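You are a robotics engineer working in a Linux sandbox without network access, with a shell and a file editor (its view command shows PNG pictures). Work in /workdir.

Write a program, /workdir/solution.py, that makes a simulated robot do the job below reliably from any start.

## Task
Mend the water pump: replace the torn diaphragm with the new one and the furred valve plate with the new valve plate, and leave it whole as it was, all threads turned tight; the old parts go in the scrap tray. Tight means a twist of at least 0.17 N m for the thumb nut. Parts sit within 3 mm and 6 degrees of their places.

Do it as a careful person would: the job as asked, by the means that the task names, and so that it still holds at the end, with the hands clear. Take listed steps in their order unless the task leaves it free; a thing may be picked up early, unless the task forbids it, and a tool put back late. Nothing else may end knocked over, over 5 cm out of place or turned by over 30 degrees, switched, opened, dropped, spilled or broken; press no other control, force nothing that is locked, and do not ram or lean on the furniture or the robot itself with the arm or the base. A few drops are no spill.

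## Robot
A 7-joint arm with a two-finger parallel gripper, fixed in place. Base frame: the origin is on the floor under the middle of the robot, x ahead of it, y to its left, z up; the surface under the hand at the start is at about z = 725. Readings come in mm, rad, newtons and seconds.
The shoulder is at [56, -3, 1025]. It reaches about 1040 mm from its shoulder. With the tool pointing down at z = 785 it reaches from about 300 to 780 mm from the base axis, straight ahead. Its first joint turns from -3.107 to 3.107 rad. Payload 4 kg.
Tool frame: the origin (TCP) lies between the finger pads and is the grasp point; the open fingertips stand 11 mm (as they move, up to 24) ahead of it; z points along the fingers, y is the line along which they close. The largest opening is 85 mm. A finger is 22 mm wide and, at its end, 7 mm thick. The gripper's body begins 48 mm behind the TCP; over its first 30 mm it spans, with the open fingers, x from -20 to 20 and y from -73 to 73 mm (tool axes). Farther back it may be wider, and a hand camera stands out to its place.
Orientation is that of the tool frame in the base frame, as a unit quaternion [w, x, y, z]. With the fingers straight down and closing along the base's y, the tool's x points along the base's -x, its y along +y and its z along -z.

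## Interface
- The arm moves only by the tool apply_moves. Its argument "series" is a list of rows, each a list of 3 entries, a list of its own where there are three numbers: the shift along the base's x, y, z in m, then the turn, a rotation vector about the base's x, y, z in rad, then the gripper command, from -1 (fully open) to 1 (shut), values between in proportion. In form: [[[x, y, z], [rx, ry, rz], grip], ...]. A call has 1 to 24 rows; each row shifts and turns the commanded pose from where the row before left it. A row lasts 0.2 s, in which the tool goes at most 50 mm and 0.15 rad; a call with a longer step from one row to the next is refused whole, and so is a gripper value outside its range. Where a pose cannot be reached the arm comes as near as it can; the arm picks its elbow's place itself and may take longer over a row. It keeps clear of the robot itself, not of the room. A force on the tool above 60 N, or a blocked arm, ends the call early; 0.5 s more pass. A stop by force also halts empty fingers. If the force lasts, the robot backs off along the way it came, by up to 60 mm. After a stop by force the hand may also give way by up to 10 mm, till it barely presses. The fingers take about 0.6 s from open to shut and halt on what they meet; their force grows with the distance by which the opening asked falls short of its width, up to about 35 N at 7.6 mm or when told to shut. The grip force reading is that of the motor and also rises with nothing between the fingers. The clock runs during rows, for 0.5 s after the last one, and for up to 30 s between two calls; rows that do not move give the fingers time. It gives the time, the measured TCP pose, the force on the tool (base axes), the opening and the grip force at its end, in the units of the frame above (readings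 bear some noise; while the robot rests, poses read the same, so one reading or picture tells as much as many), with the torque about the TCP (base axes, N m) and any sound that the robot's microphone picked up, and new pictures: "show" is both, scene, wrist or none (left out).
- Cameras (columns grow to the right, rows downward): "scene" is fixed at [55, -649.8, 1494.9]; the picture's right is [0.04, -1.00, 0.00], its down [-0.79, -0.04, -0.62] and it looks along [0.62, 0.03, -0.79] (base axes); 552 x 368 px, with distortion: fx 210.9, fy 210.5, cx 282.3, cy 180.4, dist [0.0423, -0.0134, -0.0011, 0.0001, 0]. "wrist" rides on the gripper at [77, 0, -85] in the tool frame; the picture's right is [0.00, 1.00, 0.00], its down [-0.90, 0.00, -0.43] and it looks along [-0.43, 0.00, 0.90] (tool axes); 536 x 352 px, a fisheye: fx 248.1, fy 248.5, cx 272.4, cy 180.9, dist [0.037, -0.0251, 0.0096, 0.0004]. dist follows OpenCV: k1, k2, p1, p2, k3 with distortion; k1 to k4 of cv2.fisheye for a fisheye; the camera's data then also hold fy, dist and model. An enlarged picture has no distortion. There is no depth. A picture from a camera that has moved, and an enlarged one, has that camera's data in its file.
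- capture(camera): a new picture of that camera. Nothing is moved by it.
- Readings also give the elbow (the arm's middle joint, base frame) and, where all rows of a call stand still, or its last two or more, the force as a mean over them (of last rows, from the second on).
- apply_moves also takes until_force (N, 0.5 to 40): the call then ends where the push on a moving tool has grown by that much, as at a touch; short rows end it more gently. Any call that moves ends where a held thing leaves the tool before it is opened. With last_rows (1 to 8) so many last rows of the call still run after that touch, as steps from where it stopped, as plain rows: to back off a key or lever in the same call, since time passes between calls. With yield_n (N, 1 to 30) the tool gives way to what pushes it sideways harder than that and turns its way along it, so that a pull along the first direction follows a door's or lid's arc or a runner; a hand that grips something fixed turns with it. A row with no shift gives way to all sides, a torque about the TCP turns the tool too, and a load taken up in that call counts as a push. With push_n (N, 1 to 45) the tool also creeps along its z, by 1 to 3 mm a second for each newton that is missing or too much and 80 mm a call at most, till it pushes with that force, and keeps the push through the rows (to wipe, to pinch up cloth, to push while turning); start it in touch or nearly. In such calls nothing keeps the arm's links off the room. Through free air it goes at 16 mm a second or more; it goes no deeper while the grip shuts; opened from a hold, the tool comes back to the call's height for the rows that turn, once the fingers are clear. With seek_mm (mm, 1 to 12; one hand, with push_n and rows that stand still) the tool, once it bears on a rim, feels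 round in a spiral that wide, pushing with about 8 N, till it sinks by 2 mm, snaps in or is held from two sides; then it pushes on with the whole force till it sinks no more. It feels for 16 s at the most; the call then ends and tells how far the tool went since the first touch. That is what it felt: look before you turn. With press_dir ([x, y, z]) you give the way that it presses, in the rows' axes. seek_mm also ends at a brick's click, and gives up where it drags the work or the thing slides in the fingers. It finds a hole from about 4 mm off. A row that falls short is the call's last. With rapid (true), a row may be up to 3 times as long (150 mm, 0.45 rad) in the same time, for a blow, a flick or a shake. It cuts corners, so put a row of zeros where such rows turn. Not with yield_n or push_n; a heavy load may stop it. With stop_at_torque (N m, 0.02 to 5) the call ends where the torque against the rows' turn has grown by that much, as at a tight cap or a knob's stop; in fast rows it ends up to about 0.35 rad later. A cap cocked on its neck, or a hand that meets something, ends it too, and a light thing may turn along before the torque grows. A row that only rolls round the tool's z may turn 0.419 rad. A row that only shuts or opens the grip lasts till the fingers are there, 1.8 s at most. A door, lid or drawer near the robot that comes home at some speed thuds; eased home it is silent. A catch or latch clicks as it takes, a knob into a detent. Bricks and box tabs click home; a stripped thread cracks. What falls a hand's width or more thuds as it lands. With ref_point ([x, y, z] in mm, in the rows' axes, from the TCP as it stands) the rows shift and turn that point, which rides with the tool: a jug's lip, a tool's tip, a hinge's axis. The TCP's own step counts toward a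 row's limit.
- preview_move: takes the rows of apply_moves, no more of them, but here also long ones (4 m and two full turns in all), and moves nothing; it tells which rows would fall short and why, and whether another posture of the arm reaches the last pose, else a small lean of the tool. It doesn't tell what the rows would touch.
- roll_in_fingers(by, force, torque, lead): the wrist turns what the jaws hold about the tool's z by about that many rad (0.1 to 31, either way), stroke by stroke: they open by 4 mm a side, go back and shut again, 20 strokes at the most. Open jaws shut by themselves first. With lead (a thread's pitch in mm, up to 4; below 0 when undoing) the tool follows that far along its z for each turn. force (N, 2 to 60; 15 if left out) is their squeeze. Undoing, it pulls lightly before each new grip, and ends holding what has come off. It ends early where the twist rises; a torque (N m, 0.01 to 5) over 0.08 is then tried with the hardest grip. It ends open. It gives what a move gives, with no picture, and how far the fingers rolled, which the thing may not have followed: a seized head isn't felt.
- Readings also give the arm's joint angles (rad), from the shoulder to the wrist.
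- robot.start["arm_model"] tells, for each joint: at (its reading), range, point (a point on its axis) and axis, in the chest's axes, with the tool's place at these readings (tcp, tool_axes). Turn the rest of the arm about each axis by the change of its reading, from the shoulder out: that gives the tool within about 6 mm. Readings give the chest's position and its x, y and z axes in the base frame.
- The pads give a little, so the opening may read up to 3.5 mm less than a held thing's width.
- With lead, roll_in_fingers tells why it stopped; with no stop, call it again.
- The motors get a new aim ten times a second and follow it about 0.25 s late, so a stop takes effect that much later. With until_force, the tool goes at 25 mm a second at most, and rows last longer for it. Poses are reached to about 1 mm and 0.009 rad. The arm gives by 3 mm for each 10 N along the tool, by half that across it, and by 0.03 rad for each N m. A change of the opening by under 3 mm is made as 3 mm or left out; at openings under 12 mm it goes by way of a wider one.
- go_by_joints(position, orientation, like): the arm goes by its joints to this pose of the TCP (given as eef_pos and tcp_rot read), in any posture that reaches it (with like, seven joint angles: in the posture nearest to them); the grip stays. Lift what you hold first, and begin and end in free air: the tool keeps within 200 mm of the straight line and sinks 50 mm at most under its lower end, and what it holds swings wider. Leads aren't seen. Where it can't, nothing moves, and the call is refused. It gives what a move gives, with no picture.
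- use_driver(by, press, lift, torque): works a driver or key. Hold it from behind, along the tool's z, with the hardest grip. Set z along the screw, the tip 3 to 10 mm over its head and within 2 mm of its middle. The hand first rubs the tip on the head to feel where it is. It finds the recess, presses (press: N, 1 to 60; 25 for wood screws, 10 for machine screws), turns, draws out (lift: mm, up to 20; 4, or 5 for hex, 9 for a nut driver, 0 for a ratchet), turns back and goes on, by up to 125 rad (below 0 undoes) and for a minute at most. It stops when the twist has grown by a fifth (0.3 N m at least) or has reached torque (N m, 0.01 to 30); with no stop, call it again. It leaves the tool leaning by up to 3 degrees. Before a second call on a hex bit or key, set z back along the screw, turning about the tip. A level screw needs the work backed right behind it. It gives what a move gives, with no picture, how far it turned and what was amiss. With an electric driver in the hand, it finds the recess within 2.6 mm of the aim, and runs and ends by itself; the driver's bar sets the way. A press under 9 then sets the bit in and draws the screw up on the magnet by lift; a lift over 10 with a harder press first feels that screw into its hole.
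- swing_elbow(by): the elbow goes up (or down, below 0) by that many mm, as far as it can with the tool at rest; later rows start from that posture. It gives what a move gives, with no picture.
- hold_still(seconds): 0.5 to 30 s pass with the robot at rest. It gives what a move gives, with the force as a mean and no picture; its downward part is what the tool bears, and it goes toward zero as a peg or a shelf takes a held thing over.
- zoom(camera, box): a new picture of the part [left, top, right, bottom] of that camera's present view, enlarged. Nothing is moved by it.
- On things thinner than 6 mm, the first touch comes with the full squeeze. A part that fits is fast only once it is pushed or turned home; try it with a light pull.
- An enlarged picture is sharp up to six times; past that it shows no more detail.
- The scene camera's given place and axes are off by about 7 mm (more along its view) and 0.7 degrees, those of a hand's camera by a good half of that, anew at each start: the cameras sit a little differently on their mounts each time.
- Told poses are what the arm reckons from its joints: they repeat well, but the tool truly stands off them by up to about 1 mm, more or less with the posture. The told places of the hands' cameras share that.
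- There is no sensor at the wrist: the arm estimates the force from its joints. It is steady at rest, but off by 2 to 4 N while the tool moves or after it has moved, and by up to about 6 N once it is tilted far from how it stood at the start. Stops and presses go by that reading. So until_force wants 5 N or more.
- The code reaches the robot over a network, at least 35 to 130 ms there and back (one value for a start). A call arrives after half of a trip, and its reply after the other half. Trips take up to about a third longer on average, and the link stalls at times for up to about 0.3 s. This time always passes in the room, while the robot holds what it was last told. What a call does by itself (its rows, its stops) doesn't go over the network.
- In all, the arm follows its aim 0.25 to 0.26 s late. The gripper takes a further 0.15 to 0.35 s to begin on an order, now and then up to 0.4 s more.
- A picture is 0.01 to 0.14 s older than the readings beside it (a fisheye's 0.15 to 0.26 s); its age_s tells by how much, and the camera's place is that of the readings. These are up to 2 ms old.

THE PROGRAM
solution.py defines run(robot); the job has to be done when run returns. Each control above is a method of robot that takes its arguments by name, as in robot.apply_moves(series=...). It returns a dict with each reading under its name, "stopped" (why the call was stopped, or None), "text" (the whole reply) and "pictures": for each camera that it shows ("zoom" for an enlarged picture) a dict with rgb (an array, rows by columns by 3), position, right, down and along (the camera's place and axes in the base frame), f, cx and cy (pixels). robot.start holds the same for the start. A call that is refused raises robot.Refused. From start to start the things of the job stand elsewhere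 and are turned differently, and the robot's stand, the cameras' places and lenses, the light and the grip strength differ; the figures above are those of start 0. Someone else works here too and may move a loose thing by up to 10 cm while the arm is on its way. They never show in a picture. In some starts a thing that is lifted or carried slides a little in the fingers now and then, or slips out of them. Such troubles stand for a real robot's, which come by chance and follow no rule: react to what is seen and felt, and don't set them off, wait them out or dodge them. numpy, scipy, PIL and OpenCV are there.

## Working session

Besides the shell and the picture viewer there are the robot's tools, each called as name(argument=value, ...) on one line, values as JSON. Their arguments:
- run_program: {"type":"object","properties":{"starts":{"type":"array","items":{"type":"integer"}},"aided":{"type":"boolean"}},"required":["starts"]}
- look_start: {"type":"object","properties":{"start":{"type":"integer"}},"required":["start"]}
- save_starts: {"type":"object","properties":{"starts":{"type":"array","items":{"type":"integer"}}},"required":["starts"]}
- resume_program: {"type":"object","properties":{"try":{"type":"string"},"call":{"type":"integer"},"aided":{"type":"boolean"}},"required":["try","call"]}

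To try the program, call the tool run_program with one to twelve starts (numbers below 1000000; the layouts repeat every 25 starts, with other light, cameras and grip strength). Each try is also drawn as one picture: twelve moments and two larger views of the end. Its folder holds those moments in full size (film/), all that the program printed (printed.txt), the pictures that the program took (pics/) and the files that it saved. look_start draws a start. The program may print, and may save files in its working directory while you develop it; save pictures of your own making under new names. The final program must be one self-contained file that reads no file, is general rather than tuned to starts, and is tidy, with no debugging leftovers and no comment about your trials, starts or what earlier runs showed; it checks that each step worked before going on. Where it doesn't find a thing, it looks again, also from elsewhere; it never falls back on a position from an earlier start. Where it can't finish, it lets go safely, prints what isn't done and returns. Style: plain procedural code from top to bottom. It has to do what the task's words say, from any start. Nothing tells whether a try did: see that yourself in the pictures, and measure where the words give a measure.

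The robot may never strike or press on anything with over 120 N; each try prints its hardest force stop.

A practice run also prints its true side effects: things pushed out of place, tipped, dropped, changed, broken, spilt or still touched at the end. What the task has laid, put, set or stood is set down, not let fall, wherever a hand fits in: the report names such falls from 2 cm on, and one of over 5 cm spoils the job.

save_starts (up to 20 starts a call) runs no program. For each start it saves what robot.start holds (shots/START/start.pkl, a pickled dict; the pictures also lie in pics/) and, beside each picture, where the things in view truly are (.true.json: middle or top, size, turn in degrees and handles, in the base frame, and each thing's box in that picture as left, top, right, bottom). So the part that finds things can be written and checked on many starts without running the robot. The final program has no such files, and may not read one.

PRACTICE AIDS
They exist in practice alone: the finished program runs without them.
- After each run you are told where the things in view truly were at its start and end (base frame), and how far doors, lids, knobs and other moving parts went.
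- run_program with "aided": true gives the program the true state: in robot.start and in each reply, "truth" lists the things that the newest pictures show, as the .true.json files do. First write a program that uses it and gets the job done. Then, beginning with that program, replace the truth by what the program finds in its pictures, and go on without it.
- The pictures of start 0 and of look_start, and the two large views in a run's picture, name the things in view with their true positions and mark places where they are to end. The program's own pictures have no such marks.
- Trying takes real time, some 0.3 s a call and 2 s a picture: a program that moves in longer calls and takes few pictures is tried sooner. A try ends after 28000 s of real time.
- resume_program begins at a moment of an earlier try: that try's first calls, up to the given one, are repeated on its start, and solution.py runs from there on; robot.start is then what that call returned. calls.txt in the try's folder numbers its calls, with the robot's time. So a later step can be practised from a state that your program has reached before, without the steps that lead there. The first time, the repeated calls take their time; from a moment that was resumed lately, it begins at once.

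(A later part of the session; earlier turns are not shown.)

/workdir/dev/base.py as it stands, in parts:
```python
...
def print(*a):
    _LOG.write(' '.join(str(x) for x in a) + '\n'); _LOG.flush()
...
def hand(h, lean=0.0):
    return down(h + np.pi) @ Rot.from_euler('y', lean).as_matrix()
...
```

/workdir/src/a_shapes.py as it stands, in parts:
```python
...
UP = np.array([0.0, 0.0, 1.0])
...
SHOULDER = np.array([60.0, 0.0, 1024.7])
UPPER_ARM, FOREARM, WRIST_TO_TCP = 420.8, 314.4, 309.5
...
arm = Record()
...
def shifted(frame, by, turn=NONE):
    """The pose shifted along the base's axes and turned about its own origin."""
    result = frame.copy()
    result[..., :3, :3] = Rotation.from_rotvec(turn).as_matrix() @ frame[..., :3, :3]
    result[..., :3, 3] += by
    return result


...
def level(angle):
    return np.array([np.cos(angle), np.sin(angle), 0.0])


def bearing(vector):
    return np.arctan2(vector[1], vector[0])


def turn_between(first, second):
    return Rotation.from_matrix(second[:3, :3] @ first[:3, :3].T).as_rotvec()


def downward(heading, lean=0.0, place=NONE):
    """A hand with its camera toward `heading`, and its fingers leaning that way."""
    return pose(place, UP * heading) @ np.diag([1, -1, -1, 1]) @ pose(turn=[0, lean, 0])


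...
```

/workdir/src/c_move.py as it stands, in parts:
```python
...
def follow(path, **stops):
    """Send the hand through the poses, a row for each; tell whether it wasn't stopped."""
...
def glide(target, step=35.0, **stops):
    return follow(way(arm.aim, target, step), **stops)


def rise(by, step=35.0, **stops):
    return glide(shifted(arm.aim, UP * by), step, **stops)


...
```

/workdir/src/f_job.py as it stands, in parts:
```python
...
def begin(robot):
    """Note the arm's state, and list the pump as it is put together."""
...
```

```bash
cd /workdir && cat src/d_see.py
```

```text
# ----------------------------------------------------------------- looking

def wrist_view(picture):
    view = view_of(picture, arm.mount)
    view.hand = view.told @ np.linalg.inv(arm.camera)
    view.screens = placed(hand_shape(arm.opening), view.hand)
    return view


def wide_view(camera="wrist"):
    picture = arm.robot.capture(camera=camera)["pictures"][camera]
    return wrist_view(picture) if camera == "wrist" else view_of(picture)


def close_view(point, radius, camera="wrist"):
    """An enlarged picture of what lies within `radius` of the point."""
    lens = arm.robot.start["pictures"][camera]
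    frame = arm.hand @ arm.camera @ arm.mount if camera == "wrist" else view_of(lens).frame
    ray = unit(point - frame[:3, 3])
    sides = unit(np.cross(ray, frame[:3, :2].T))
    pixels = project(lens, frame, point + radius * np.concatenate([sides, -sides]))
    size = np.array(lens["rgb"].shape[1::-1])
    low = np.clip(pixels.min(0), 0, size - 24)
    high = np.clip(pixels.max(0), low + 24, size)
    box = [int(edge) for edge in (*low, *high)]
    picture = arm.robot.zoom(camera=camera, box=box)["pictures"]["zoom"]
    return wrist_view(picture) if camera == "wrist" else view_of(picture)


def look_at(point, aside, away, above):
    """Face the point with the hand's camera from so far away and above; tell whether it can.

    With `aside` 0 the camera is beyond the point, and with half a turn on the robot's side.
    """
    eye = point + away * level(bearing(point - SHOULDER) + aside) + UP * above
    outward = bearing(eye - SHOULDER)
    hands = np.array([downward(outward + aside, lean) for aside in np.arange(-1.5, 1.6, 0.5)
                      for lean in np.arange(-0.2, 0.9, 0.1)])
    hands[:, :3, 3] = eye - hands[:, :3, :3] @ arm.camera[:3, 3]
    past_fingers = unit(arm.camera[:3, 2] + UP)
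    costs = strain(hands) + 8 * (1 - hands[:, :3, :3] @ past_fingers @ unit(point - eye))
    costs[gaps(hands, body(hand_shape(WIDEST)), body(obstacles())) < 15] = np.inf
    if costs.min() > 2:
        return False
    travel(hands[costs.argmin()], WIDEST)
    return True


def tints(rgb):
    """Redness, yellowness and brightness of each pixel, against those of the table."""
    colours = cv2.blur(rgb.astype(np.float32), (3, 3))
    red, green, blue = np.moveaxis(np.log(colours + 8), -1, 0)
    result = np.stack([red - green, green - blue, green], -1) - room.tint
    return np.where(colours.max(-1, keepdims=True) > 40, result, np.nan)


def coloured_like(thing, rgb):
    hue, spread, least = thing.colour
    red, yellow, _ = np.moveaxis(tints(rgb), -1, 0)
    return np.float32((np.abs(np.arctan2(yellow, red) - hue) < spread)
                      & (np.hypot(red, yellow) > least))


def unglinted(view, thing, slope):
    """For brass on its side, the view with more heed to colour than to glints and shadows."""
    if thing.colour is not BRASS or abs(slope - TURN / 4) > 1.4:
        return view
    rgb = view.picture["rgb"]
    brush = cv2.getStructuringElement(cv2.MORPH_ELLIPSE, (21, 21))
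    return Record(**{**vars(view), "gradients": gradients(rgb, 1.5, dimming=0.8),
                     "paint": cv2.morphologyEx(coloured_like(thing, rgb), cv2.MORPH_CLOSE, brush)})


def colour_scores(view, thing, points):
    """How much of the thing's colour shows round each point of a level grid."""
    known = np.zeros(view.picture["rgb"].shape[:2], np.float32)
    for other in others(*riders(thing)):
        pixels = project(view.picture, view.frame, apply(other.pose, other.skin))
        cv2.fillConvexPoly(known, cv2.convexHull(np.int32(pixels)), 1)
    known = seen_at(view, known, points)
    match = coloured_like(thing, seen_at(view, view.picture["rgb"], points))
    share, unexplained = (cv2.GaussianBlur(match * weight, (0, 0), thing.patch / 3 / CELL)
                          for weight in (1, 1 - 0.9 * known))
    return (share > 0.12) * (np.minimum(unexplained, 0.25) + 0.25 * unexplained)


def ring_scores(view, points):
    """How clearly a disc, on the table or on the pump, shows at each point of a level grid."""
    plan_view = seen_at(view, view.picture["rgb"], points)
    cosines, sines = np.moveaxis(edge_field(*gradients(plan_view, 0.8, 1)), -1, 0)
    x, y, _ = np.moveaxis(grid(NONE, 48, CELL), -1, 0)
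    twice, scores = 2 * np.arctan2(y, x), 0
    for radius in (DISC_RADIUS, 1.35 * DISC_RADIUS):
        ring = np.exp(-((np.hypot(x, y) - radius) / CELL) ** 2)
        match = (cv2.filter2D(cosines, -1, ring * np.cos(twice))
                 + cv2.filter2D(sines, -1, ring * np.sin(twice))) / ring.sum()
        scores = np.maximum(scores, 3 * (match - 0.45))
    for known in (other for other in others() if other.disc):
        scores[off_sight(centre(known), view.frame[:3, 3], points) < 15] = 0
    return scores


def off_sight(place, eye, points):
    """How far the place lies from the lines of sight to the points."""
    return length(np.cross(place - eye, unit(points - eye)))


def peaks(scores, points, apart, count):
    """The points that score best, some way apart."""
    found = []
    while scores.max() > 0 and len(found) < count:
        found.append(points[np.unravel_index(scores.argmax(), scores.shape)])
        scores = scores * (length(points - found[-1]) > apart)
    return found


def spins(thing, coarseness=4.0):
    """Turns about the thing's own axis, `coarseness` mm apart at its rim."""
    return np.array([pose(turn=UP * angle)
                     for angle in np.arange(0, thing.period + 1e-6, coarseness / thing.radius)])


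def at_rest(thing, frame, eye):
    """Mend a fitted pose by how the thing must rest: in a stance of its own, on something."""
    middle = apply(frame, thing.middle)
    for slope in (0, thing.lying, np.pi):
        if abs(slope - tilt(frame)) < 2.5 / thing.radius:
            turn = unit(np.cross(UP, frame[:3, 2])) * (slope - tilt(frame))
            frame = pose(middle, turn) @ pose(-middle) @ frame
    if thing.colour is BRASS and tilt(frame) < 0.04 and room.head.on:
        for seat in (room.pump.pose @ stud_seat(stud, THREAD_LENGTH) for stud in range(4)):
            perch = apply(seat, thing.middle)
            if off_sight(perch, eye, middle) < 2.5 and length(perch - middle) < 25:
                return seat
    points = apply(frame, thing.skin)
    feet = points[points[:, 2] < points[:, 2].min() + 1.5]
    shifts = unit(middle - eye) * np.arange(-15, 15, 0.3)[:, None]
    free = distance(obstacles(thing), feet + shifts[:, None]).min(1) > 0
    return shifted(frame, min(shifts[1:][free[:-1] & ~free[1:]], key=length, default=NONE))


def refresh(thing, view=None, reach=12):
    """Fit the thing anew near where it was; tell whether it is there."""
    view = view or close_view(centre(thing), 0.9 * thing.radius + reach + 3)
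    view = unglinted(view, thing, tilt(thing.pose))
    stances = [[shifted(thing.pose, NONE, UP * aside / thing.radius) for aside in (0, -5, 5)]]
    if thing.fresh:
        stances += [thing.pose @ way_up @ spins(thing) for way_up in (np.eye(4), overturned(thing))]
    fit = max((best_fit(view, whole_shape(thing), guesses, reach,
                        LOOSE if askew(thing) else STANDING, solids_of(others(*riders(thing))), 2)
               for guesses in stances), key=lambda fit: fit.merit)
    if fit.share < thing.sure - thing.doubt:
        return False
    put(thing, at_rest(thing, fit.pose, view.frame[:3, 3]) if askew(thing) else fit.pose)
    return True


def resting(thing, turn, height, eye, point):
    """The thing, so turned, resting at that height with its middle on the line of sight."""
    around = apply(turn, thing.skin - thing.middle)
    along = (height - around[:, 2].min() - eye[2]) / (point - eye)[2]
    return pose(eye + along * (point - eye)) @ turn @ pose(-thing.middle)


def plausible(view, thing, frame):
    """Whether the thing could be there: not in the air, in another, or just one like it."""
    eye, middle = view.frame[:3, 3], apply(frame, thing.middle)
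    twins = [other for other in others() if other.width == thing.width
             and off_sight(centre(other), eye, middle) < 7
             and (other.name == thing.name or other.on is not room.pump)]
    if thing.disc:
        face = seen_at(view, view.picture["rgb"], apply(frame, grid(thing.middle, 20, 1.0)))
        twins += [other for other in room.things if other.fresh and other is not thing
                  and coloured_like(other, face).mean() > 0.15]
        if abs(unit(middle - eye) @ frame[:3, 2]) < 0.35:  # edge on, it looks like any line
            return False
    return not twins and -7 < distance(obstacles(), apply(frame, thing.skin)).min() < 6


def fits_at(thing, point, anyhow):
    """Fits of the thing along the line of sight to the point: upright, or lying anyhow."""
    view = close_view(point, (1.5 if anyhow else 1.1) * thing.radius + 25)
    eye = view.frame[:3, 3]
    ray = np.linspace(eye, point, 200)
    heights = [room.table]
    for hit in ray[distance(obstacles(), ray) < 0][:1]:
        heights += [hit[2] - 5, hit[2] + 20] if anyhow and hit[2] > room.table + 30 else []
    nearby = solids_of(other for other in others()
                       if length(ray - centre(other)).min() < other.radius + thing.radius)
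    propped = np.arange(0.3, 1.3, 0.3)
    fits = []
    for slopes in ([0], [np.pi], [thing.lying], propped, np.pi - propped)[:5 if anyhow else 1]:
        if len(slopes) > 1 and not nearby and any(fit.share > 0.6 for fit in fits):
            break
        turns = [pose(turn=UP * heading) @ pose(turn=[slope, 0, 0]) @ spin
                 for slope in slopes for spin in spins(thing, 14 if slope else 4)
                 for heading in np.arange(0, TURN, 0.22 / (np.sin(slope) + 0.02))]
        for height in heights:
            fit = best_fit(unglinted(view, thing, slopes[0]), thing.shape,
                           [resting(thing, turn, height, eye, point) for turn in turns],
                           min(24, 1.2 * thing.radius), FALLEN if anyhow else STANDING, nearby)
            if fit.share > thing.sure + 0.03:
                fit.pose = at_rest(thing, fit.pose, eye) if anyhow else fit.pose
                fits += [fit] if plausible(view, thing, fit.pose) else []
    return fits


def shows_from_nearer(thing):
    """Whether a closer look bears out where the thing was found; if not, the hand goes back."""
    place, start = centre(thing), arm.aim
    for aside in (1.7, -1.7):
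        if look_at(place, aside, 50, 260) and refresh(thing):
            return True
    travel(start)
    return False


def find(thing, near, anyhow):
    """Search the table for a thing, from above `near` and then from all round.

    One that may lie anyhow is taken as found once it has shown in the same place twice.
    """
    was, thing.pose, thing.on = thing.pose, None, None
    sightings, near = [near], np.array([near[0], near[1], room.table])
    likelihood = room.top * np.exp(-length(room.cells - near) / (1000 if was is None else 250))
    for aside, away, count in ((np.pi, 60, 4), (-1.7, 190, 6), (1.7, 190, 9),
                               (0, 90, 25), (np.pi, 230, 25), (-2.4, 120, 25)):
        if not look_at(near, aside, away, 350):
            continue
        view, points, earlier = wide_view(), room.cells + thing.middle, np.array(sightings)
        scores = colour_scores(view, thing, points)
        if thing.disc and any(other.fresh for other in others()):
            scores += ring_scores(view, points)
        for point in peaks(scores * likelihood, points, 0.8 * thing.patch + 8, count):
            fits = fits_at(thing, point, anyhow)
            if not fits:
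                continue
            found = max(fits, key=lambda fit: fit.merit).pose
            thing.pose = found if was is None else was
            put(thing, min(found @ alike(thing),
                           key=lambda option: length(turn_between(option, thing.pose))))
            sightings.append(centre(thing))
            if not anyhow or length(earlier - centre(thing)).min() < 4 or shows_from_nearer(thing):
                return
            thing.pose = None
    raise Stuck(f"the {thing.name} is nowhere to be seen")


def find_moved_pump():
    pump, place = room.pump, centre(room.pump)
    for aside in (np.pi, 1.7, -1.7):
        if look_at(place, aside, 80, 330):
            guesses = [shifted(pump.pose, shift, UP * angle) for angle in np.arange(-0.6, 0.7, 0.1)
                       for shift in grid(NONE, 80, 80).reshape(-1, 3)]
            fit = best_fit(close_view(place, 220), whole_shape(pump), guesses, 40, STANDING)
            if fit.share > pump.sure:
                put(pump, fit.pose)
                return
    raise Stuck("the pump is nowhere to be seen")


def find_again(thing):
    """Search, from higher up, for a thing that did not show where it was."""
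    place, base = centre(thing), thing.on
    if thing is room.pump:
        find_moved_pump()
    else:
        find(thing, place, thing is not room.tray)
    if length(centre(thing) - place) < 3:
        thing.on, thing.doubt = base, min(0.18, thing.doubt + 0.06)


def alike(thing):
    """The turns about its own axis that leave the thing looking the same."""
    count = round(TURN / thing.period) if thing.period else 24
    return np.array([pose(turn=UP * TURN * k / count) for k in range(count)])


# ------------------------------------------------------ getting to know the room

def set_table(height):
    room.table = height
    room.furniture = [prism(3000, (height - 200, height), edged=False)]


def spot_pump(camera):
    """Places where this camera may be seeing the pump, best first."""
    pump = room.pump
    view = wide_view(camera)
    points = grid(SHOULDER * (1, 1, 0) + UP * (room.table + FLANGE_TOP + BLOCK_TOP), 900, CELL)
    in_reach = np.abs(length((points - SHOULDER)[..., :2]) - 580) < 300
    fits = []
    for point in peaks(colour_scores(view, pump, points) * in_reach, points, 32, 9):
        close = close_view(point - UP * 35, 105, camera)
        foot = pose(point - UP * (FLANGE_TOP + BLOCK_TOP))
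        fits.append(best_fit(close, whole_shape(pump), [foot @ spin for spin in spins(pump, 9)],
                             24, (10, 10, 10, 0.015, 0.015, 0.1)))
        if fits[-1].share > 0.5:
            break
    return sorted((fit for fit in fits if fit.share > 0.25), key=lambda fit: -fit.share)


def find_pump():
    """Find the pump with the hand's camera, first where the scene camera suggests."""
    outward = bearing(arm.hand[:3, 3] - SHOULDER)
    places = [fit.pose[:3, 3] for fit in spot_pump("scene")[:2]]
    places += [SHOULDER + 580 * level(outward + aside) for aside in (0, 0.7, -0.7, 1.4, -1.4)]
    for x, y, _ in places:
        place = np.array([x, y, room.table])
        if look_at(place, np.pi, 90, 420):
            for fit in spot_pump("wrist")[:1]:
                if fit.share > room.pump.sure:
                    put(room.pump, pose(fit.pose[:3, 3], UP * bearing(fit.pose[:3, 0])))
                    return
    raise Stuck("the pump is nowhere to be seen")


def feel_height():
    """Touch the top of the pump head, to learn the table's height; tell whether it was met."""
    top = apply(room.pump.pose, UP * (FLANGE_TOP + BLOCK_TOP))
    travel(downward(bearing(top - SHOULDER), 0, top + UP * (fingertip(16) + 28)), 16)
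    touches = []
    for step in (2.5, 1.0, 1.0, 1.0):
        if rise(top[2] + fingertip(16) - 20 - arm.aim[2, 3], step, until_force=6):
            break
        touches.append(arm.hand[2, 3] - fingertip(16))
        rise(4)
        if len(touches) > 1 and abs(touches[-1] - touches[-2]) < 1:
            put(room.pump, shifted(room.pump.pose, UP * (touches[-1] - top[2])))
            set_table(room.pump.pose[2, 3])
            return True
    return False


def calibrate():
    """Learn from pictures all round the pump how the camera sits; tell whether they agree."""
    pump, shape = room.pump, whole_shape(room.pump)
    top = apply(pump.pose, UP * STUD_TOP)
    views, seen = [], []
    for k, aside in enumerate((-2.5, -1.25, 0, 1.25, 2.5)):
        hand = downward(bearing(top - SHOULDER) + aside, 0, top + UP * (65, 80)[k % 2])
        travel(raised(hand @ pose([-25, (20, -25)[k % 2], 0]), 0), WIDEST)
        follow([arm.aim])
        view = close_view(top, 66)
        fit = best_fit(view, shape, [shifted(pump.pose, UP * up) for up in (-6, 0, 6)], 22,
                       (6, 6, 6, 0.02, 0.02, 0.04))
        if fit.share > pump.sure:
            views.append(view)
            seen.append(np.linalg.inv(view.frame) @ fit.pose)
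    if len(views) < 4:
        return False
    marks = np.array([[*corner * STUD_OFFSET, z] for corner in CORNERS for z in (60, 140)])

    def guess(values):
        return shifted(pump.pose, [*values[6:8], 0], UP * values[8]), pose(values[:3], values[3:6])

    def disagreement(values):
        frame, mount = guess(values)
        return np.concatenate([50 * values[3:6]] + [
            (apply(view.told @ mount @ sight, marks) - apply(frame, marks)).ravel()
            for view, sight in zip(views, seen)])

    frame, mount = guess(least_squares(disagreement, np.zeros(9), loss="soft_l1").x)
    for view in views:
        view.frame = view.told @ mount
    fit = fine_pose(views, shape, frame, (3, 3, 0, 0, 0, 0.03),
                    camera_play=(3, 3, 3, 0.01, 0.01, 0.01), widths=(1.5, 0.8))
    if fit.share < pump.sure:
        return False
    put(pump, fit.pose)
    arm.mount = mount @ fit.mount
    return True


def measure_pump():
    for _ in range(3):
        find_pump()
        if feel_height() and calibrate():
            return
    raise Stuck("the pump could not be measured")


def map_table():
    """Map where the table is bare, and note the leaflet that leans behind the work."""
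    foot = room.pump.pose[:3, 3]
    outward = level(bearing(foot - SHOULDER))
    room.cells = grid(foot, 550, CELL)
    from_pump = length(room.cells - foot)
    bare, paper = np.zeros((2, *from_pump.shape), bool)
    for aim, aside, away in ((-140, 0, 50), (100, np.pi, 100)):
        if look_at(foot + aim * outward, aside, away, 400):
            view = wide_view()
            seen = tints(seen_at(view, view.picture["rgb"], room.cells))
            usual = np.nanmedian(seen[(from_pump > 110) & (from_pump < 190)], axis=0)
            room.tint = room.tint + usual
            seen -= usual
            bare |= (length(seen[..., :2]) < 0.11) & (seen[..., 2] > -0.8)
            paper |= (length(seen[..., :2] + (0.14, 0.19)) < 0.13) & (seen[..., 2] > 0.1)
    bare = largest_patch(cv2.medianBlur(np.uint8(bare), 5))
    if bare.sum() * CELL ** 2 < 250 ** 2:
        raise Stuck("no bare table is to be seen")
    room.space = CELL * cv2.distanceTransform(np.uint8(bare), cv2.DIST_L2, 5)
    room.top = hull(bare)
    paper = np.uint8(paper & (from_pump > 100) & ((room.cells - foot) @ outward > -50))
    paper = cv2.morphologyEx(paper, cv2.MORPH_CLOSE, np.ones((5, 5), np.uint8))
    leaflet = largest_patch(paper)
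    if leaflet.sum() * CELL ** 2 > 120 ** 2:
        room.top &= ~hull(note_leaflet(leaflet, bearing(outward)))


def largest_patch(mask):
    _, labels = cv2.connectedComponents(mask, connectivity=4)
    return labels == 1 + np.bincount(labels.ravel(), minlength=2)[1:].argmax()


def hull(mask):
    filled = np.zeros(mask.shape, np.uint8)
    return cv2.fillConvexPoly(filled, cv2.convexHull(cv2.findNonZero(np.uint8(mask))), 1) > 0


def note_leaflet(mask, outward):
    """Stand a leaning board on the straight near edge of the mask; give its cells."""
    points = room.cells[mask]
    lines = []
    for angle in outward + np.arange(-0.8, 0.8, 0.01):
        counts, bounds = np.histogram(points @ level(angle), np.arange(0, 1500, 2 * CELL))
        steps = counts[2:] - 3 * counts[:-2]
        lines.append((steps.max(), angle, bounds[steps.argmax() + 1]))
    _, angle, near = max(lines)
    behind, along = room.cells @ level(angle) - near, room.cells @ level(angle + TURN / 4)
    ends = np.percentile(along[mask & (behind > 0) & (behind < 25)], [0.5, 99.5])
    foot = near * level(angle) + ends.mean() * level(angle + TURN / 4) + UP * room.table
    room.furniture.append(prism((20, np.ptp(ends) / 2 + 10), (0, 300), (20, 0), corner=0.5,
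                                frame=pose(foot, UP * angle) @ pose(turn=[0, 0.44, 0])))
    return mask & (behind > 0)


def fence_clutter():
    """Stand a box over what else is on the table, to be neither searched nor reached into."""
    strange = room.top & (room.space == 0) & (length(room.cells - centre(room.pump)) > 300)
    for thing in others():
        strange &= length(room.cells - centre(thing)) > thing.radius + 40
    strange = cv2.morphologyEx(np.uint8(strange), cv2.MORPH_OPEN, np.ones((5, 5), np.uint8))
    strange = cv2.morphologyEx(strange, cv2.MORPH_CLOSE, np.ones((21, 21), np.uint8))
    for contour in cv2.findContours(strange, cv2.RETR_EXTERNAL, cv2.CHAIN_APPROX_SIMPLE)[0]:
        (column, row), size, degrees = cv2.minAreaRect(contour)
        if min(size) * CELL > 80 and cv2.contourArea(contour) > 0.4 * np.prod(size):
            middle = room.cells[0, 0] + CELL * np.array([column, row, 0])
            room.furniture.append(prism(np.array(size) * CELL / 2, (0, 100), corner=0.5,
                                        frame=pose(middle, UP * np.radians(degrees))))
    room.top &= distance(room.furniture, room.cells + UP * 10) > 0
```

```bash
cd /workdir && cat src/b_fit.py; cat dev/build.sh; cat dev/x_reach.py; ls dev; cat dev/harness.py 2>/dev/null
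```

```text
# -------------------------------------------------- fitting shapes to pictures

NO_FIT = Record(share=0.0, merit=-np.inf)
STANDING = (4, 4, 0.4, 0.003, 0.003, 0.1)  # plays, as fine_pose takes them
LOOSE = (5, 5, 5, 0.18, 0.18, 0.18)
FALLEN = (6, 6, 10, 0.18, 0.18, 0.18)


def gradients(rgb, blur=1.2, caution=3, dimming=0.0):
    """How fast each colour changes across and down the picture, against its grain.

    Changes of mere brightness count less by the share `dimming`.
    """
    shade = cv2.GaussianBlur(np.log(rgb.astype(np.float32) + 30), (0, 0), blur)
    shade -= dimming * shade.mean(-1, keepdims=True)
    across, down = cv2.Sobel(shade, -1, 1, 0), cv2.Sobel(shade, -1, 0, 1)
    grain = 0.02 * (1 - dimming) + caution * np.median(np.sqrt((across ** 2 + down ** 2).sum(-1)))
    return across / grain, down / grain


def edge_field(across, down):
    """The cosine and sine of twice each edge's direction; they fade where there is no edge."""
    field = np.stack([(across ** 2 - down ** 2).sum(-1), 2 * (across * down).sum(-1)], -1)
    return field / ((across ** 2 + down ** 2).sum(-1)[..., None] + 1)


def view_of(picture, mount=np.eye(4)):
    told = pose(picture["position"])
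    axes = np.stack([picture["right"], picture["down"], picture["along"]], -1)
    told[:3, :3] = Rotation.from_matrix(axes).as_matrix()
    return Record(picture=picture, told=told, frame=told @ mount, screens=[], paint=None,
                  gradients=gradients(picture["rgb"]))


def project(picture, camera, points):
    """Pixels of the points, by the lens of `picture` at the pose `camera`."""
    x, y, z = np.moveaxis((points - camera[:3, 3]) @ camera[:3, :3], -1, 0)
    x, y = x / np.maximum(z, 1), y / np.maximum(z, 1)
    if picture.get("model") == "fisheye":
        radius = np.hypot(x, y) + 1e-9
        angle = np.arctan(radius)
        scale = angle * np.polyval([*picture["dist"][::-1], 1], angle ** 2) / radius
        x, y = x * scale, y * scale
    elif "dist" in picture:
        scale = np.polyval([*picture["dist"][1::-1], 1], np.minimum(x * x + y * y, 4))
        x, y = x * scale, y * scale
    return np.stack([picture["cx"] + picture["f"] * x,
                     picture["cy"] + picture.get("fy", picture["f"]) * y], -1)


def sample(image, pixels):
    return cv2.remap(image, pixels.astype(np.float32), None, cv2.INTER_LINEAR)


def seen_at(view, image, points):
    return sample(image, project(view.picture, view.frame, points))


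def within(picture, pixels, margin):
    size = np.array(picture["rgb"].shape[1::-1])
    return np.all((pixels >= margin) & (pixels <= size - 1 - margin), axis=-1)


def pixels_per_mm(view, point):
    return view.picture["f"] / max(20, (point - view.frame[:3, 3]) @ view.frame[:3, 2])


def outline(view, shape, frame, screens):
    """The shape's edge points in this view, their pixels and their normals there."""
    points, directions = edges(placed(shape, frame), view.frame[:3, 3], [*view.screens, *screens])
    pixels = project(view.picture, view.frame, points)
    normals = unit(project(view.picture, view.frame, points + directions) - pixels)[:, ::-1]
    keep = within(view.picture, pixels, 3)
    return points[keep], pixels[keep], normals[keep] * (1, -1)


def cover(view, points):
    """What share of each row of points has the colour that the view is searched for."""
    return seen_at(view, view.paint, points).mean(-1)


def rough_poses(view, shape, guesses, reach, screens, count):
    """Slide each guess about by up to `reach`; give the poses that lie best on edges."""
    step = max(1.0, reach / 12)
    blur = 0.6 * step * pixels_per_mm(view, guesses[0][:3, 3])
    field = cv2.GaussianBlur(edge_field(*view.gradients), (0, 0), blur)
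    shifts = grid(NONE, reach, step).reshape(-1, 3)
    surface, found = skin(shape), []
    for guess in guesses:
        points, _, normals = outline(view, shape, guess, screens)
        if len(points) < 20:
            continue
        x, y = normals.T
        seen = seen_at(view, field, points + shifts[:, None])
        scores = (seen[..., 0] @ (x * x - y * y) + seen[..., 1] @ (2 * x * y)) / (len(points) + 30)
        if view.paint is not None:
            scores += cover(view, apply(guess, surface) + shifts[:, None])
        found.append((scores.max(), shifted(guess, shifts[scores.argmax()])))
    return [frame for _, frame in sorted(found, key=lambda item: -item[0])[:count]]


def nearest_edges(view, shape, frame, width, screens):
    """Pair the shape's edge points with the picture's edges up to `width` mm away."""
    points, pixels, normals = outline(view, shape, frame, screens)
    if len(points) == 0:
        return None
    scale = pixels_per_mm(view, points.mean(0))
    offsets = np.linspace(-1, 1, 41) * max(3.0, width * scale)
    line = pixels[:, None] + normals[:, None] * offsets[:, None]
    across, down = (sample(part, line) for part in view.gradients)
    x, y = normals.T[..., None, None]
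    strength = length(across * x + down * y) - 0.7 * length(across * y - down * x)
    peaks = np.zeros(strength.shape, bool)
    peaks[:, 1:-1] = strength[:, 1:-1] >= np.maximum(strength[:, 2:], strength[:, :-2])
    strength = np.maximum(strength, 0) * peaks
    best = (np.sqrt(strength) * (1 - 0.5 * (offsets / offsets[-1]) ** 2)).argmax(1)
    each = np.arange(len(points))
    return Record(view=view, points=apply(np.linalg.inv(frame), points), pixels=line[each, best],
                  normals=normals / scale, near=max(0.45, 1.2 / scale),
                  weights=1 - 1 / (1 + strength[each, best] ** 2))


def misfit(pair, frame, camera):
    """How far, in mm, each edge point lies from its edge in the picture."""
    pixels = project(pair.view.picture, camera, apply(frame, pair.points))
    return np.sum((pixels - pair.pixels) * pair.normals, -1)


def fine_pose(views, shape, guess, play, screens=(), camera_play=(0,) * 6, widths=(2.5, 1.4, 0.8)):
    """Fit the pose, and if asked the camera's mount, to the edges in the views.

    A play tells how far each shift and turn is likely to be off. The result's share
    is how much of the shape's edges was found; its merit also counts their length.
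    """
    plays = np.array([*play, *camera_play], float)
    free = np.flatnonzero(plays)

    def poses(values):
        change = np.zeros(12)
        change[free] = values * plays[free]
        return shifted(guess, change[:3], change[3:6]), pose(change[6:9], change[9:])

    def residuals(values):
        frame, mount = poses(values)
        off = np.concatenate([misfit(pair, frame, pair.camera @ mount) for pair in pairs])
        robust = np.sign(off) * np.sqrt(np.log1p((4 * off / width) ** 2))
        return np.concatenate([robust * weights * trust, values])

    values = np.zeros(len(free))
    frame, mount = poses(values)
    for width in widths:
        pairs = []
        for view in views:
            moved = Record(**{**vars(view), "frame": view.frame @ mount})
            pair = nearest_edges(moved, shape, frame, width, screens)
            if pair:
                pair.camera = view.frame
                pairs.append(pair)
        if not pairs:
            return NO_FIT
        weights = np.concatenate([pair.weights for pair in pairs])
        trust = np.sqrt(40 * len(pairs) / (weights @ weights + 40))
        values = least_squares(residuals, values, max_nfev=12).x
        frame, mount = poses(values)
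    hits = np.concatenate([np.abs(misfit(pair, frame, pair.camera @ mount)) < pair.near
                           for pair in pairs])
    share = (hits @ weights) / (len(hits) + 10)
    return Record(share=share, merit=(share - 0.4) * len(hits), pose=frame, mount=mount)


def best_fit(view, shape, guesses, reach, play, screens=(), count=3):
    fits = [fine_pose([view], shape, rough, play, screens)
            for rough in rough_poses(view, shape, guesses, reach, screens, count)]
    if view.paint is not None:
        fits = [fit for fit in fits
                if fit.share and cover(view, apply(fit.pose, skin(shape)[None])) > 0.55]
    return max(fits, key=lambda fit: fit.share, default=NO_FIT)


cd /workdir
if [ "$1" = final ]; then cat src/*.py > solution.py; else cat src/*.py dev/harness.py $2 > solution.py; fi
python3 -m py_compile solution.py
def run(robot):
    begin(robot)
    out = bearing(arm.hand[:3, 3] - SHOULDER)
    for r in (690, 700, 705, 710, 715, 720):
        t = downward(out, 0, SHOULDER * (1, 1, 0) + r * level(out) + UP * 883)
        rows = [[((t - arm.hand)[:3, 3] / 1000).tolist(), turn_between(arm.hand, t).tolist(), -1]]
        print(r, round(float(posture(t).stretch), 1), robot.preview_move(series=rows)['text'][:260].replace('\n', ' '))
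after.sh
base.py
build.sh
cl.sh
e1.py
e2.py
e3.py
e4.py
e5.py
e6.py
e7.py
ed.py
fix.pkl
harness.py
lg.sh
mont.py
mounts.pkl
off.py
stat.py
t1.py
t10.py
t11.py
t12.py
t13.py
t14.py
t15.py
t16.py
t17.py
t18.py
t19.py
t2.py
t20.py
t21.py
t22.py
t23.py
t24.py
t25.py
t26.py
t3.py
t4.py
t5.py
t6.py
t7.py
t8.py
t9.py
tail.sh
v0.py
v1.py
x_drop.py
x_flip.py
x_reach.py
x_short.py
x_tight.py


# ======================================================== development harness
import time as _time, pickle as _pickle, traceback as _tb
_LOG = open('log.txt', 'w'); _H = Record(depth=0, clock=0, calls=0, truth=[], pics=0, t0=_time.time(), picks=0, fits=[], drop=None, dropped=0, strokes=[], rolled=None)
np.set_printoptions(precision=1, suppress=True, linewidth=200)
def _log(*a):
    _LOG.write(f'{_H.clock:6.0f} #{_H.calls:<4}' + ' ' * _H.depth + ' '.join(str(x) for x in a) + '\n'); _LOG.flush()
class _Robot:
    def __init__(s, r): s.r = r; s.start = r.start; s.Refused = r.Refused; _H.truth = r.start.get('truth', [])
    def __getattr__(s, n):
        def call(**kw):
            r = getattr(s.r, n)(**kw); _H.calls += 1; _H.clock = r.get('clock', _H.clock); _H.truth = r.get('truth', _H.truth)
            _H.rolled = r.get('fingers rolled')
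            if r.get('stopped') and 'as much as was asked' not in r['stopped'] and 'torque asked' not in r['stopped']: _log('!STOP', r['stopped'][:150], r.get('ft_force'))
            if 'as much as was asked' in str(r.get('stopped')): _H.fits.append(f"F{r['ft_force']}z{r['eef_pos'][2]}".replace(' ', ''))
            for k in r:
                if 'out of reach' in k: _log('!SHORT', r[k], r['joint angles'])
                if any(w in k for w in ('sound', 'heard', 'microphone', 'thud')): _log('!SOUND', k, r[k])
            if 'ft_force' in r and length(np.array(r['ft_force'])) > 16: _log('!FORCE', r['ft_force'], r['eef_pos'])
            for p in r.get('pictures', {}).values(): p['call'] = _H.calls
            return r
        return call
def _true(thing):
    if thing.pose is None: return 'nopose'
    name = {'pump': 'pump motor', 'scrap tray': 'scrap'}.get(thing.name, thing.name); c = centre(thing)
    ts = [t for t in _H.truth if t['name'] == name]
    s = f'at{c} tilt{np.degrees(tilt(thing.pose)):.0f}'
    if not ts: return s
    t = min(ts, key=lambda t: length(np.array(t.get('centre', t.get('top'))) - c)); e = c - t.get('centre', t.get('top'))
    y = np.degrees(wrapped(bearing(thing.pose[:3, 0]) - np.radians(t['yaw']), thing.period)) if thing.period else 0
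    return s + f" err{e} dyaw{y:.1f} truetilt{t.get('tilt')}"
def _fmt(x):
    if isinstance(x, Record): return getattr(x, 'name', None) or (f'fit{x.share:.2f}' if hasattr(x, 'share') else '')
    if isinstance(x, (float, np.floating)): return f'{x:.2f}'
    if isinstance(x, (bool, np.bool_, int, str)): return str(x)
    if isinstance(x, np.ndarray) and x.shape == (3,): return str(x)
    if isinstance(x, list) and len(x) < 14: return '[' + ' '.join(_fmt(y) for y in x) + ']'
    return ''
def _hand():
    return f'hand{arm.hand[:3, 3]} lean{180 - np.degrees(tilt(arm.hand)):.0f} j7={arm.roll:.2f}/{posture(arm.hand).roll:.2f} w={arm.opening}'
def _wrap(name, enter=False, extra=None):
    f = globals()[name]
    def g(*a, **k):
        if enter: _log('>', name, *[_fmt(x) for x in a])
        _H.depth += 1; t = _time.time(); n = len(_H.fits)
        try: r = f(*a, **k)
        except Exception as e: _H.depth -= 1; _log('<', name, 'RAISED', repr(e), _hand()); raise
        _H.depth -= 1
        th = [x for x in a if isinstance(x, Record) and hasattr(x, 'name')]
        _log('<' if enter else '-', name, *[_fmt(x) for x in a], '=', _fmt(r), *([_true(th[0])] if th and name not in ('plan', 'fits_at', 'sightings') else []), extra(r, *a) if extra else '', '' if enter else ' '.join(x if k == 0 or name != 'fits_at' else x[2:5] for k, x in enumerate(_H.fits[n:])), f'{_time.time() - t:.0f}s' if _time.time() - t > 6 else '')
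        return r
    globals()[name] = g
_best_fit = best_fit
def best_fit(view, *a, **k):
    r = _best_fit(view, *a, **k); _H.fits.append(f"q{r.share:.2f}@{view.picture.get('call')}")
    with open('fits.pkl', 'ab') as f: _pickle.dump((view.picture.get('call'), view.frame, arm.opening, a[0], a[1][:1], a[2:], k, r, _H.truth), f)
    return r
def _plan_info(r, thing, place):
    if not r: return 'NONE'
    a, b = thing.pose @ r.grasp, r.goal @ r.grasp
    return f'lean {180 - np.degrees(tilt(a)):.0f}>{180 - np.degrees(tilt(b)):.0f} roll {posture(a).roll:.1f}>{posture(b).roll:.1f} goal{r.goal[:3, 3]}'
for _n in ('find_pump', 'find', 'take_off', 'move', 'scrap', 'put_on', 'pick', 'bring', 'set_aside', 'find_again', 'withdraw', 'release', 'nudge', 'make_room'): _wrap(_n, True)
def _strokes(*a):
    s = ' '.join(_H.strokes); _H.strokes = []; return 'STROKES ' + s
for _n in ('unscrew', 'tighten'): _wrap(_n, True, _strokes)
for _n in ('spot_pump', 'fits_at', 'refresh', 'sits', 'is_down', 'check_hold', 'shows_from_nearer'): _wrap(_n)
def _nut_here():
    ts = [t for t in _H.truth if t['name'] == 'thumb nut' and length(np.array(t['centre'])[:2] - arm.hand[:2, 3]) < 12]
    return [(t['centre'][2], t['yaw']) for t in ts]
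_wrap('bears_twist', extra=lambda r: f'{_H.rolled} {_nut_here()}')
_roll = roll
def roll(o, by):
    r = _roll(o, by)
    if o == 0: _H.strokes.append(f'{np.sign(by) * r:.1f}{_nut_here()}'.replace(' ', '').replace('.0,', ',').replace('.0)', ')').replace('[', '').replace(']', ''))
    return r
_unwind = unwind
def unwind():
    _log('!UNWIND', _hand()); _unwind()
for _n in ('lower', 'take_hold', 'lift'): _wrap(_n, extra=lambda r, *a: _hand())
_plan = plan
def plan(thing, place):
    t = _time.time(); r = _plan(thing, place); s = _plan_info(r, thing, place)
    if s[:12] != getattr(_H, 'last', '')[:12] or _time.time() - t > 8: _log('- plan', thing.name, f'slope{np.degrees(tilt(place.frames[0])):.0f}', s, f'{_time.time() - t:.0f}s')
    _H.last = s
    return r
_wrap('feel_height', extra=lambda r: f'table {room.table:.1f}')
_wrap('calibrate', extra=lambda r: f'{_true(room.pump)} mount {arm.mount[:3, 3]} {np.degrees(turn_between(np.eye(4), arm.mount)) * 10}')
def _map_info(r):
    im = np.dstack([np.clip(room.space * 2, 0, 255), room.top * 100, (distance(room.furniture[1:], room.cells + UP * 10) < 0) * 255]).astype(np.uint8); cv2.imwrite('map.png', im)
    return [(s.frame[:3, 3], s.half, round(np.degrees(bearing(s.frame[:3, 0])))) for s in room.furniture[1:]], [(t['centre'], t['yaw']) for t in _H.truth if t['name'] == 'leaflet']
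_wrap('fence_clutter', extra=_map_info)
_run = run
def run(robot):
    try: _run(_Robot(robot))
    except Exception: _log(_tb.format_exc()); print('CRASH', _tb.format_exc()[-300:])
    _log('END', f'{_time.time() - _H.t0:.0f}s real')
```

```bash
cd /workdir && cat > dev/x_reach.py <<'EOF'
def run(robot):
    begin(robot)
    out = bearing(arm.hand[:3, 3] - SHOULDER)
    z = 930
    dz = z + WRIST_TO_TCP - SHOULDER[2]
    glide(downward(out, 0, SHOULDER * (1, 1, 0) + 600 * level(out) + UP * 1000))
    for s in (710, 720, 724, 727, 730, 732, 734, 737):
        r = np.sqrt(s * s - dz * dz)
        t = downward(out, 0, SHOULDER * (1, 1, 0) + r * level(out) + UP * z)
        ok = glide(t); follow([arm.aim])
        rep = robot.hold_still(seconds=0.5)
        print(s, ok, np.round((t - arm.hand)[:3, 3], 1), np.round(turn_between(arm.hand, t), 3), rep['joint angles'], rep['ft_force'], rep['ft_torque'], rep['clock'])
        ok = rise(-10, 1.5, until_force=6); a = np.round((shifted(t, -UP * 10) - arm.hand)[:3, 3], 1); ok2 = rise(10, 1.5, until_force=6)
        print('    ', ok, a, ok2, np.round((t - arm.hand)[:3, 3], 1))
EOF
sh dev/build.sh dev dev/x_reach.py
```

```text
(no output)
```

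run_program(starts=[5], aided=true)

```text
start 5: the program ran to its end; ended at 56 s after 41 calls; force stops 0; side effects: none; picture: runs/024_start5/film.png
truly, at the start (base frame, mm): new diaphragm middle [274.0, -629.0, 730.0], turned 30.0 degrees; new valve plate middle [429.0, -728.0, 731.0], turned -124.0 degrees; pump head middle [400.0, -569.0, 832.0], turned -135.0 degrees; thumb nut middle [400.0, -527.0, 852.0], turned -135.0 degrees; thumb nut middle [442.0, -569.0, 852.0], turned -135.0 degrees; thumb nut middle [357.0, -569.0, 852.0], turned -135.0 degrees; thumb nut middle [400.0, -612.0, 852.0], turned -135.0 degrees; scrap top [187.0, -781.0, 729.0], turned -135.0 degrees
truly, at the end (base frame, mm): new diaphragm middle [274.0, -629.0, 730.0], turned 30.0 degrees; new valve plate middle [429.0, -728.0, 731.0], turned -124.0 degrees; pump head middle [400.0, -569.0, 832.0], turned -135.0 degrees; thumb nut middle [400.0, -527.0, 852.0], turned -135.0 degrees; thumb nut middle [442.0, -569.0, 852.0], turned -135.0 degrees; thumb nut middle [357.0, -569.0, 852.0], turned -135.0 degrees; thumb nut middle [400.0, -612.0, 852.0], turned -135.0 degrees; scrap top [187.0, -781.0, 729.0], turned -135.0 degrees; scrap tray middle [187.0, -781.0, 739.0], turned -135.0 degrees
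710 True [-0.1 -0.7  0. ] [-0. -0.  0.] [-1.796, 1.044, -0.157, 0.527, 0.138, 1.578, -0.042] [2.9, 1.2, -1.7] [-0.13, 0.42, 0.08] 5.6
     True [-0.2 -0.7 -0.5] True [-0.  -0.6  0. ]
720 True [-0.  -0.4  0.2] [-0. -0.  0.] [-1.785, 1.1, -0.148, 0.405, 0.134, 1.642, -0.031] [-0.5, -1.0, -0.6] [0.24, 0.01, 0.04] 12.3
     True [ 0.1 -0.1 -0.2] True [-0.2 -0.2  0.1]
724 True [-0.5 -0.9  0.1] [-0. -0.  0.] [-1.782, 1.122, -0.145, 0.354, 0.133, 1.67, -0.028] [0.6, -0.1, 1.7] [-0.06, 0.1, -0.02] 18.9
     True [ 0.2 -0.1 -0.1] True [-0.2 -0.6  0. ]
727 True [-0.2 -0.9  0. ] [-0. -0.  0.] [-1.778, 1.145, -0.14, 0.305, 0.131, 1.696, -0.023] [-0.3, -0.9, -2.0] [0.07, -0.16, -0.14] 25.4
     True [-0.5 -0.6 -0.9] True [ 0.  -0.5 -0.1]
730 True [ 0.  -1.4 -0.1] [-0. -0.  0.] [-1.775, 1.166, -0.136, 0.255, 0.129, 1.724, -0.019] [1.0, -1.0, -0.4] [0.09, 0.17, -0.08] 31.9
     True [-0.1 -0.2 -1.1] True [ 0.1 -0.4  0.1]
732 True [-0.2 -0.9  0.1] [-0. -0.  0.] [-1.772, 1.19, -0.133, 0.201, 0.127, 1.754, -0.016] [-0.6, -0.4, -0.9] [0.03, -0.14, 0.0] 38.4
     True [ 0.2 -0.8 -0.7] True [ 0.6 -0.5  0.3]
734 True [-0.  -1.2  0. ] [-0. -0.  0.] [-1.768, 1.216, -0.129, 0.14, 0.126, 1.789, -0.01] [1.5, 0.4, -0.7] [0.04, 0.25, -0.12] 45.0
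     True [ 0.1 -0.3 -0.6] True [-0.   0.1 -0.2]
737 True [-0.4 -1.3  0.4] [ 0. -0.  0.] [-1.761, 1.267, -0.124, 0.024, 0.124, 1.85, 0.0] [0.1, -1.8, -1.8] [0.29, -0.07, 0.03] 51.7
     True [-0.1 -0.1 -0.7] True [-0.1 -1.   0.1]
```

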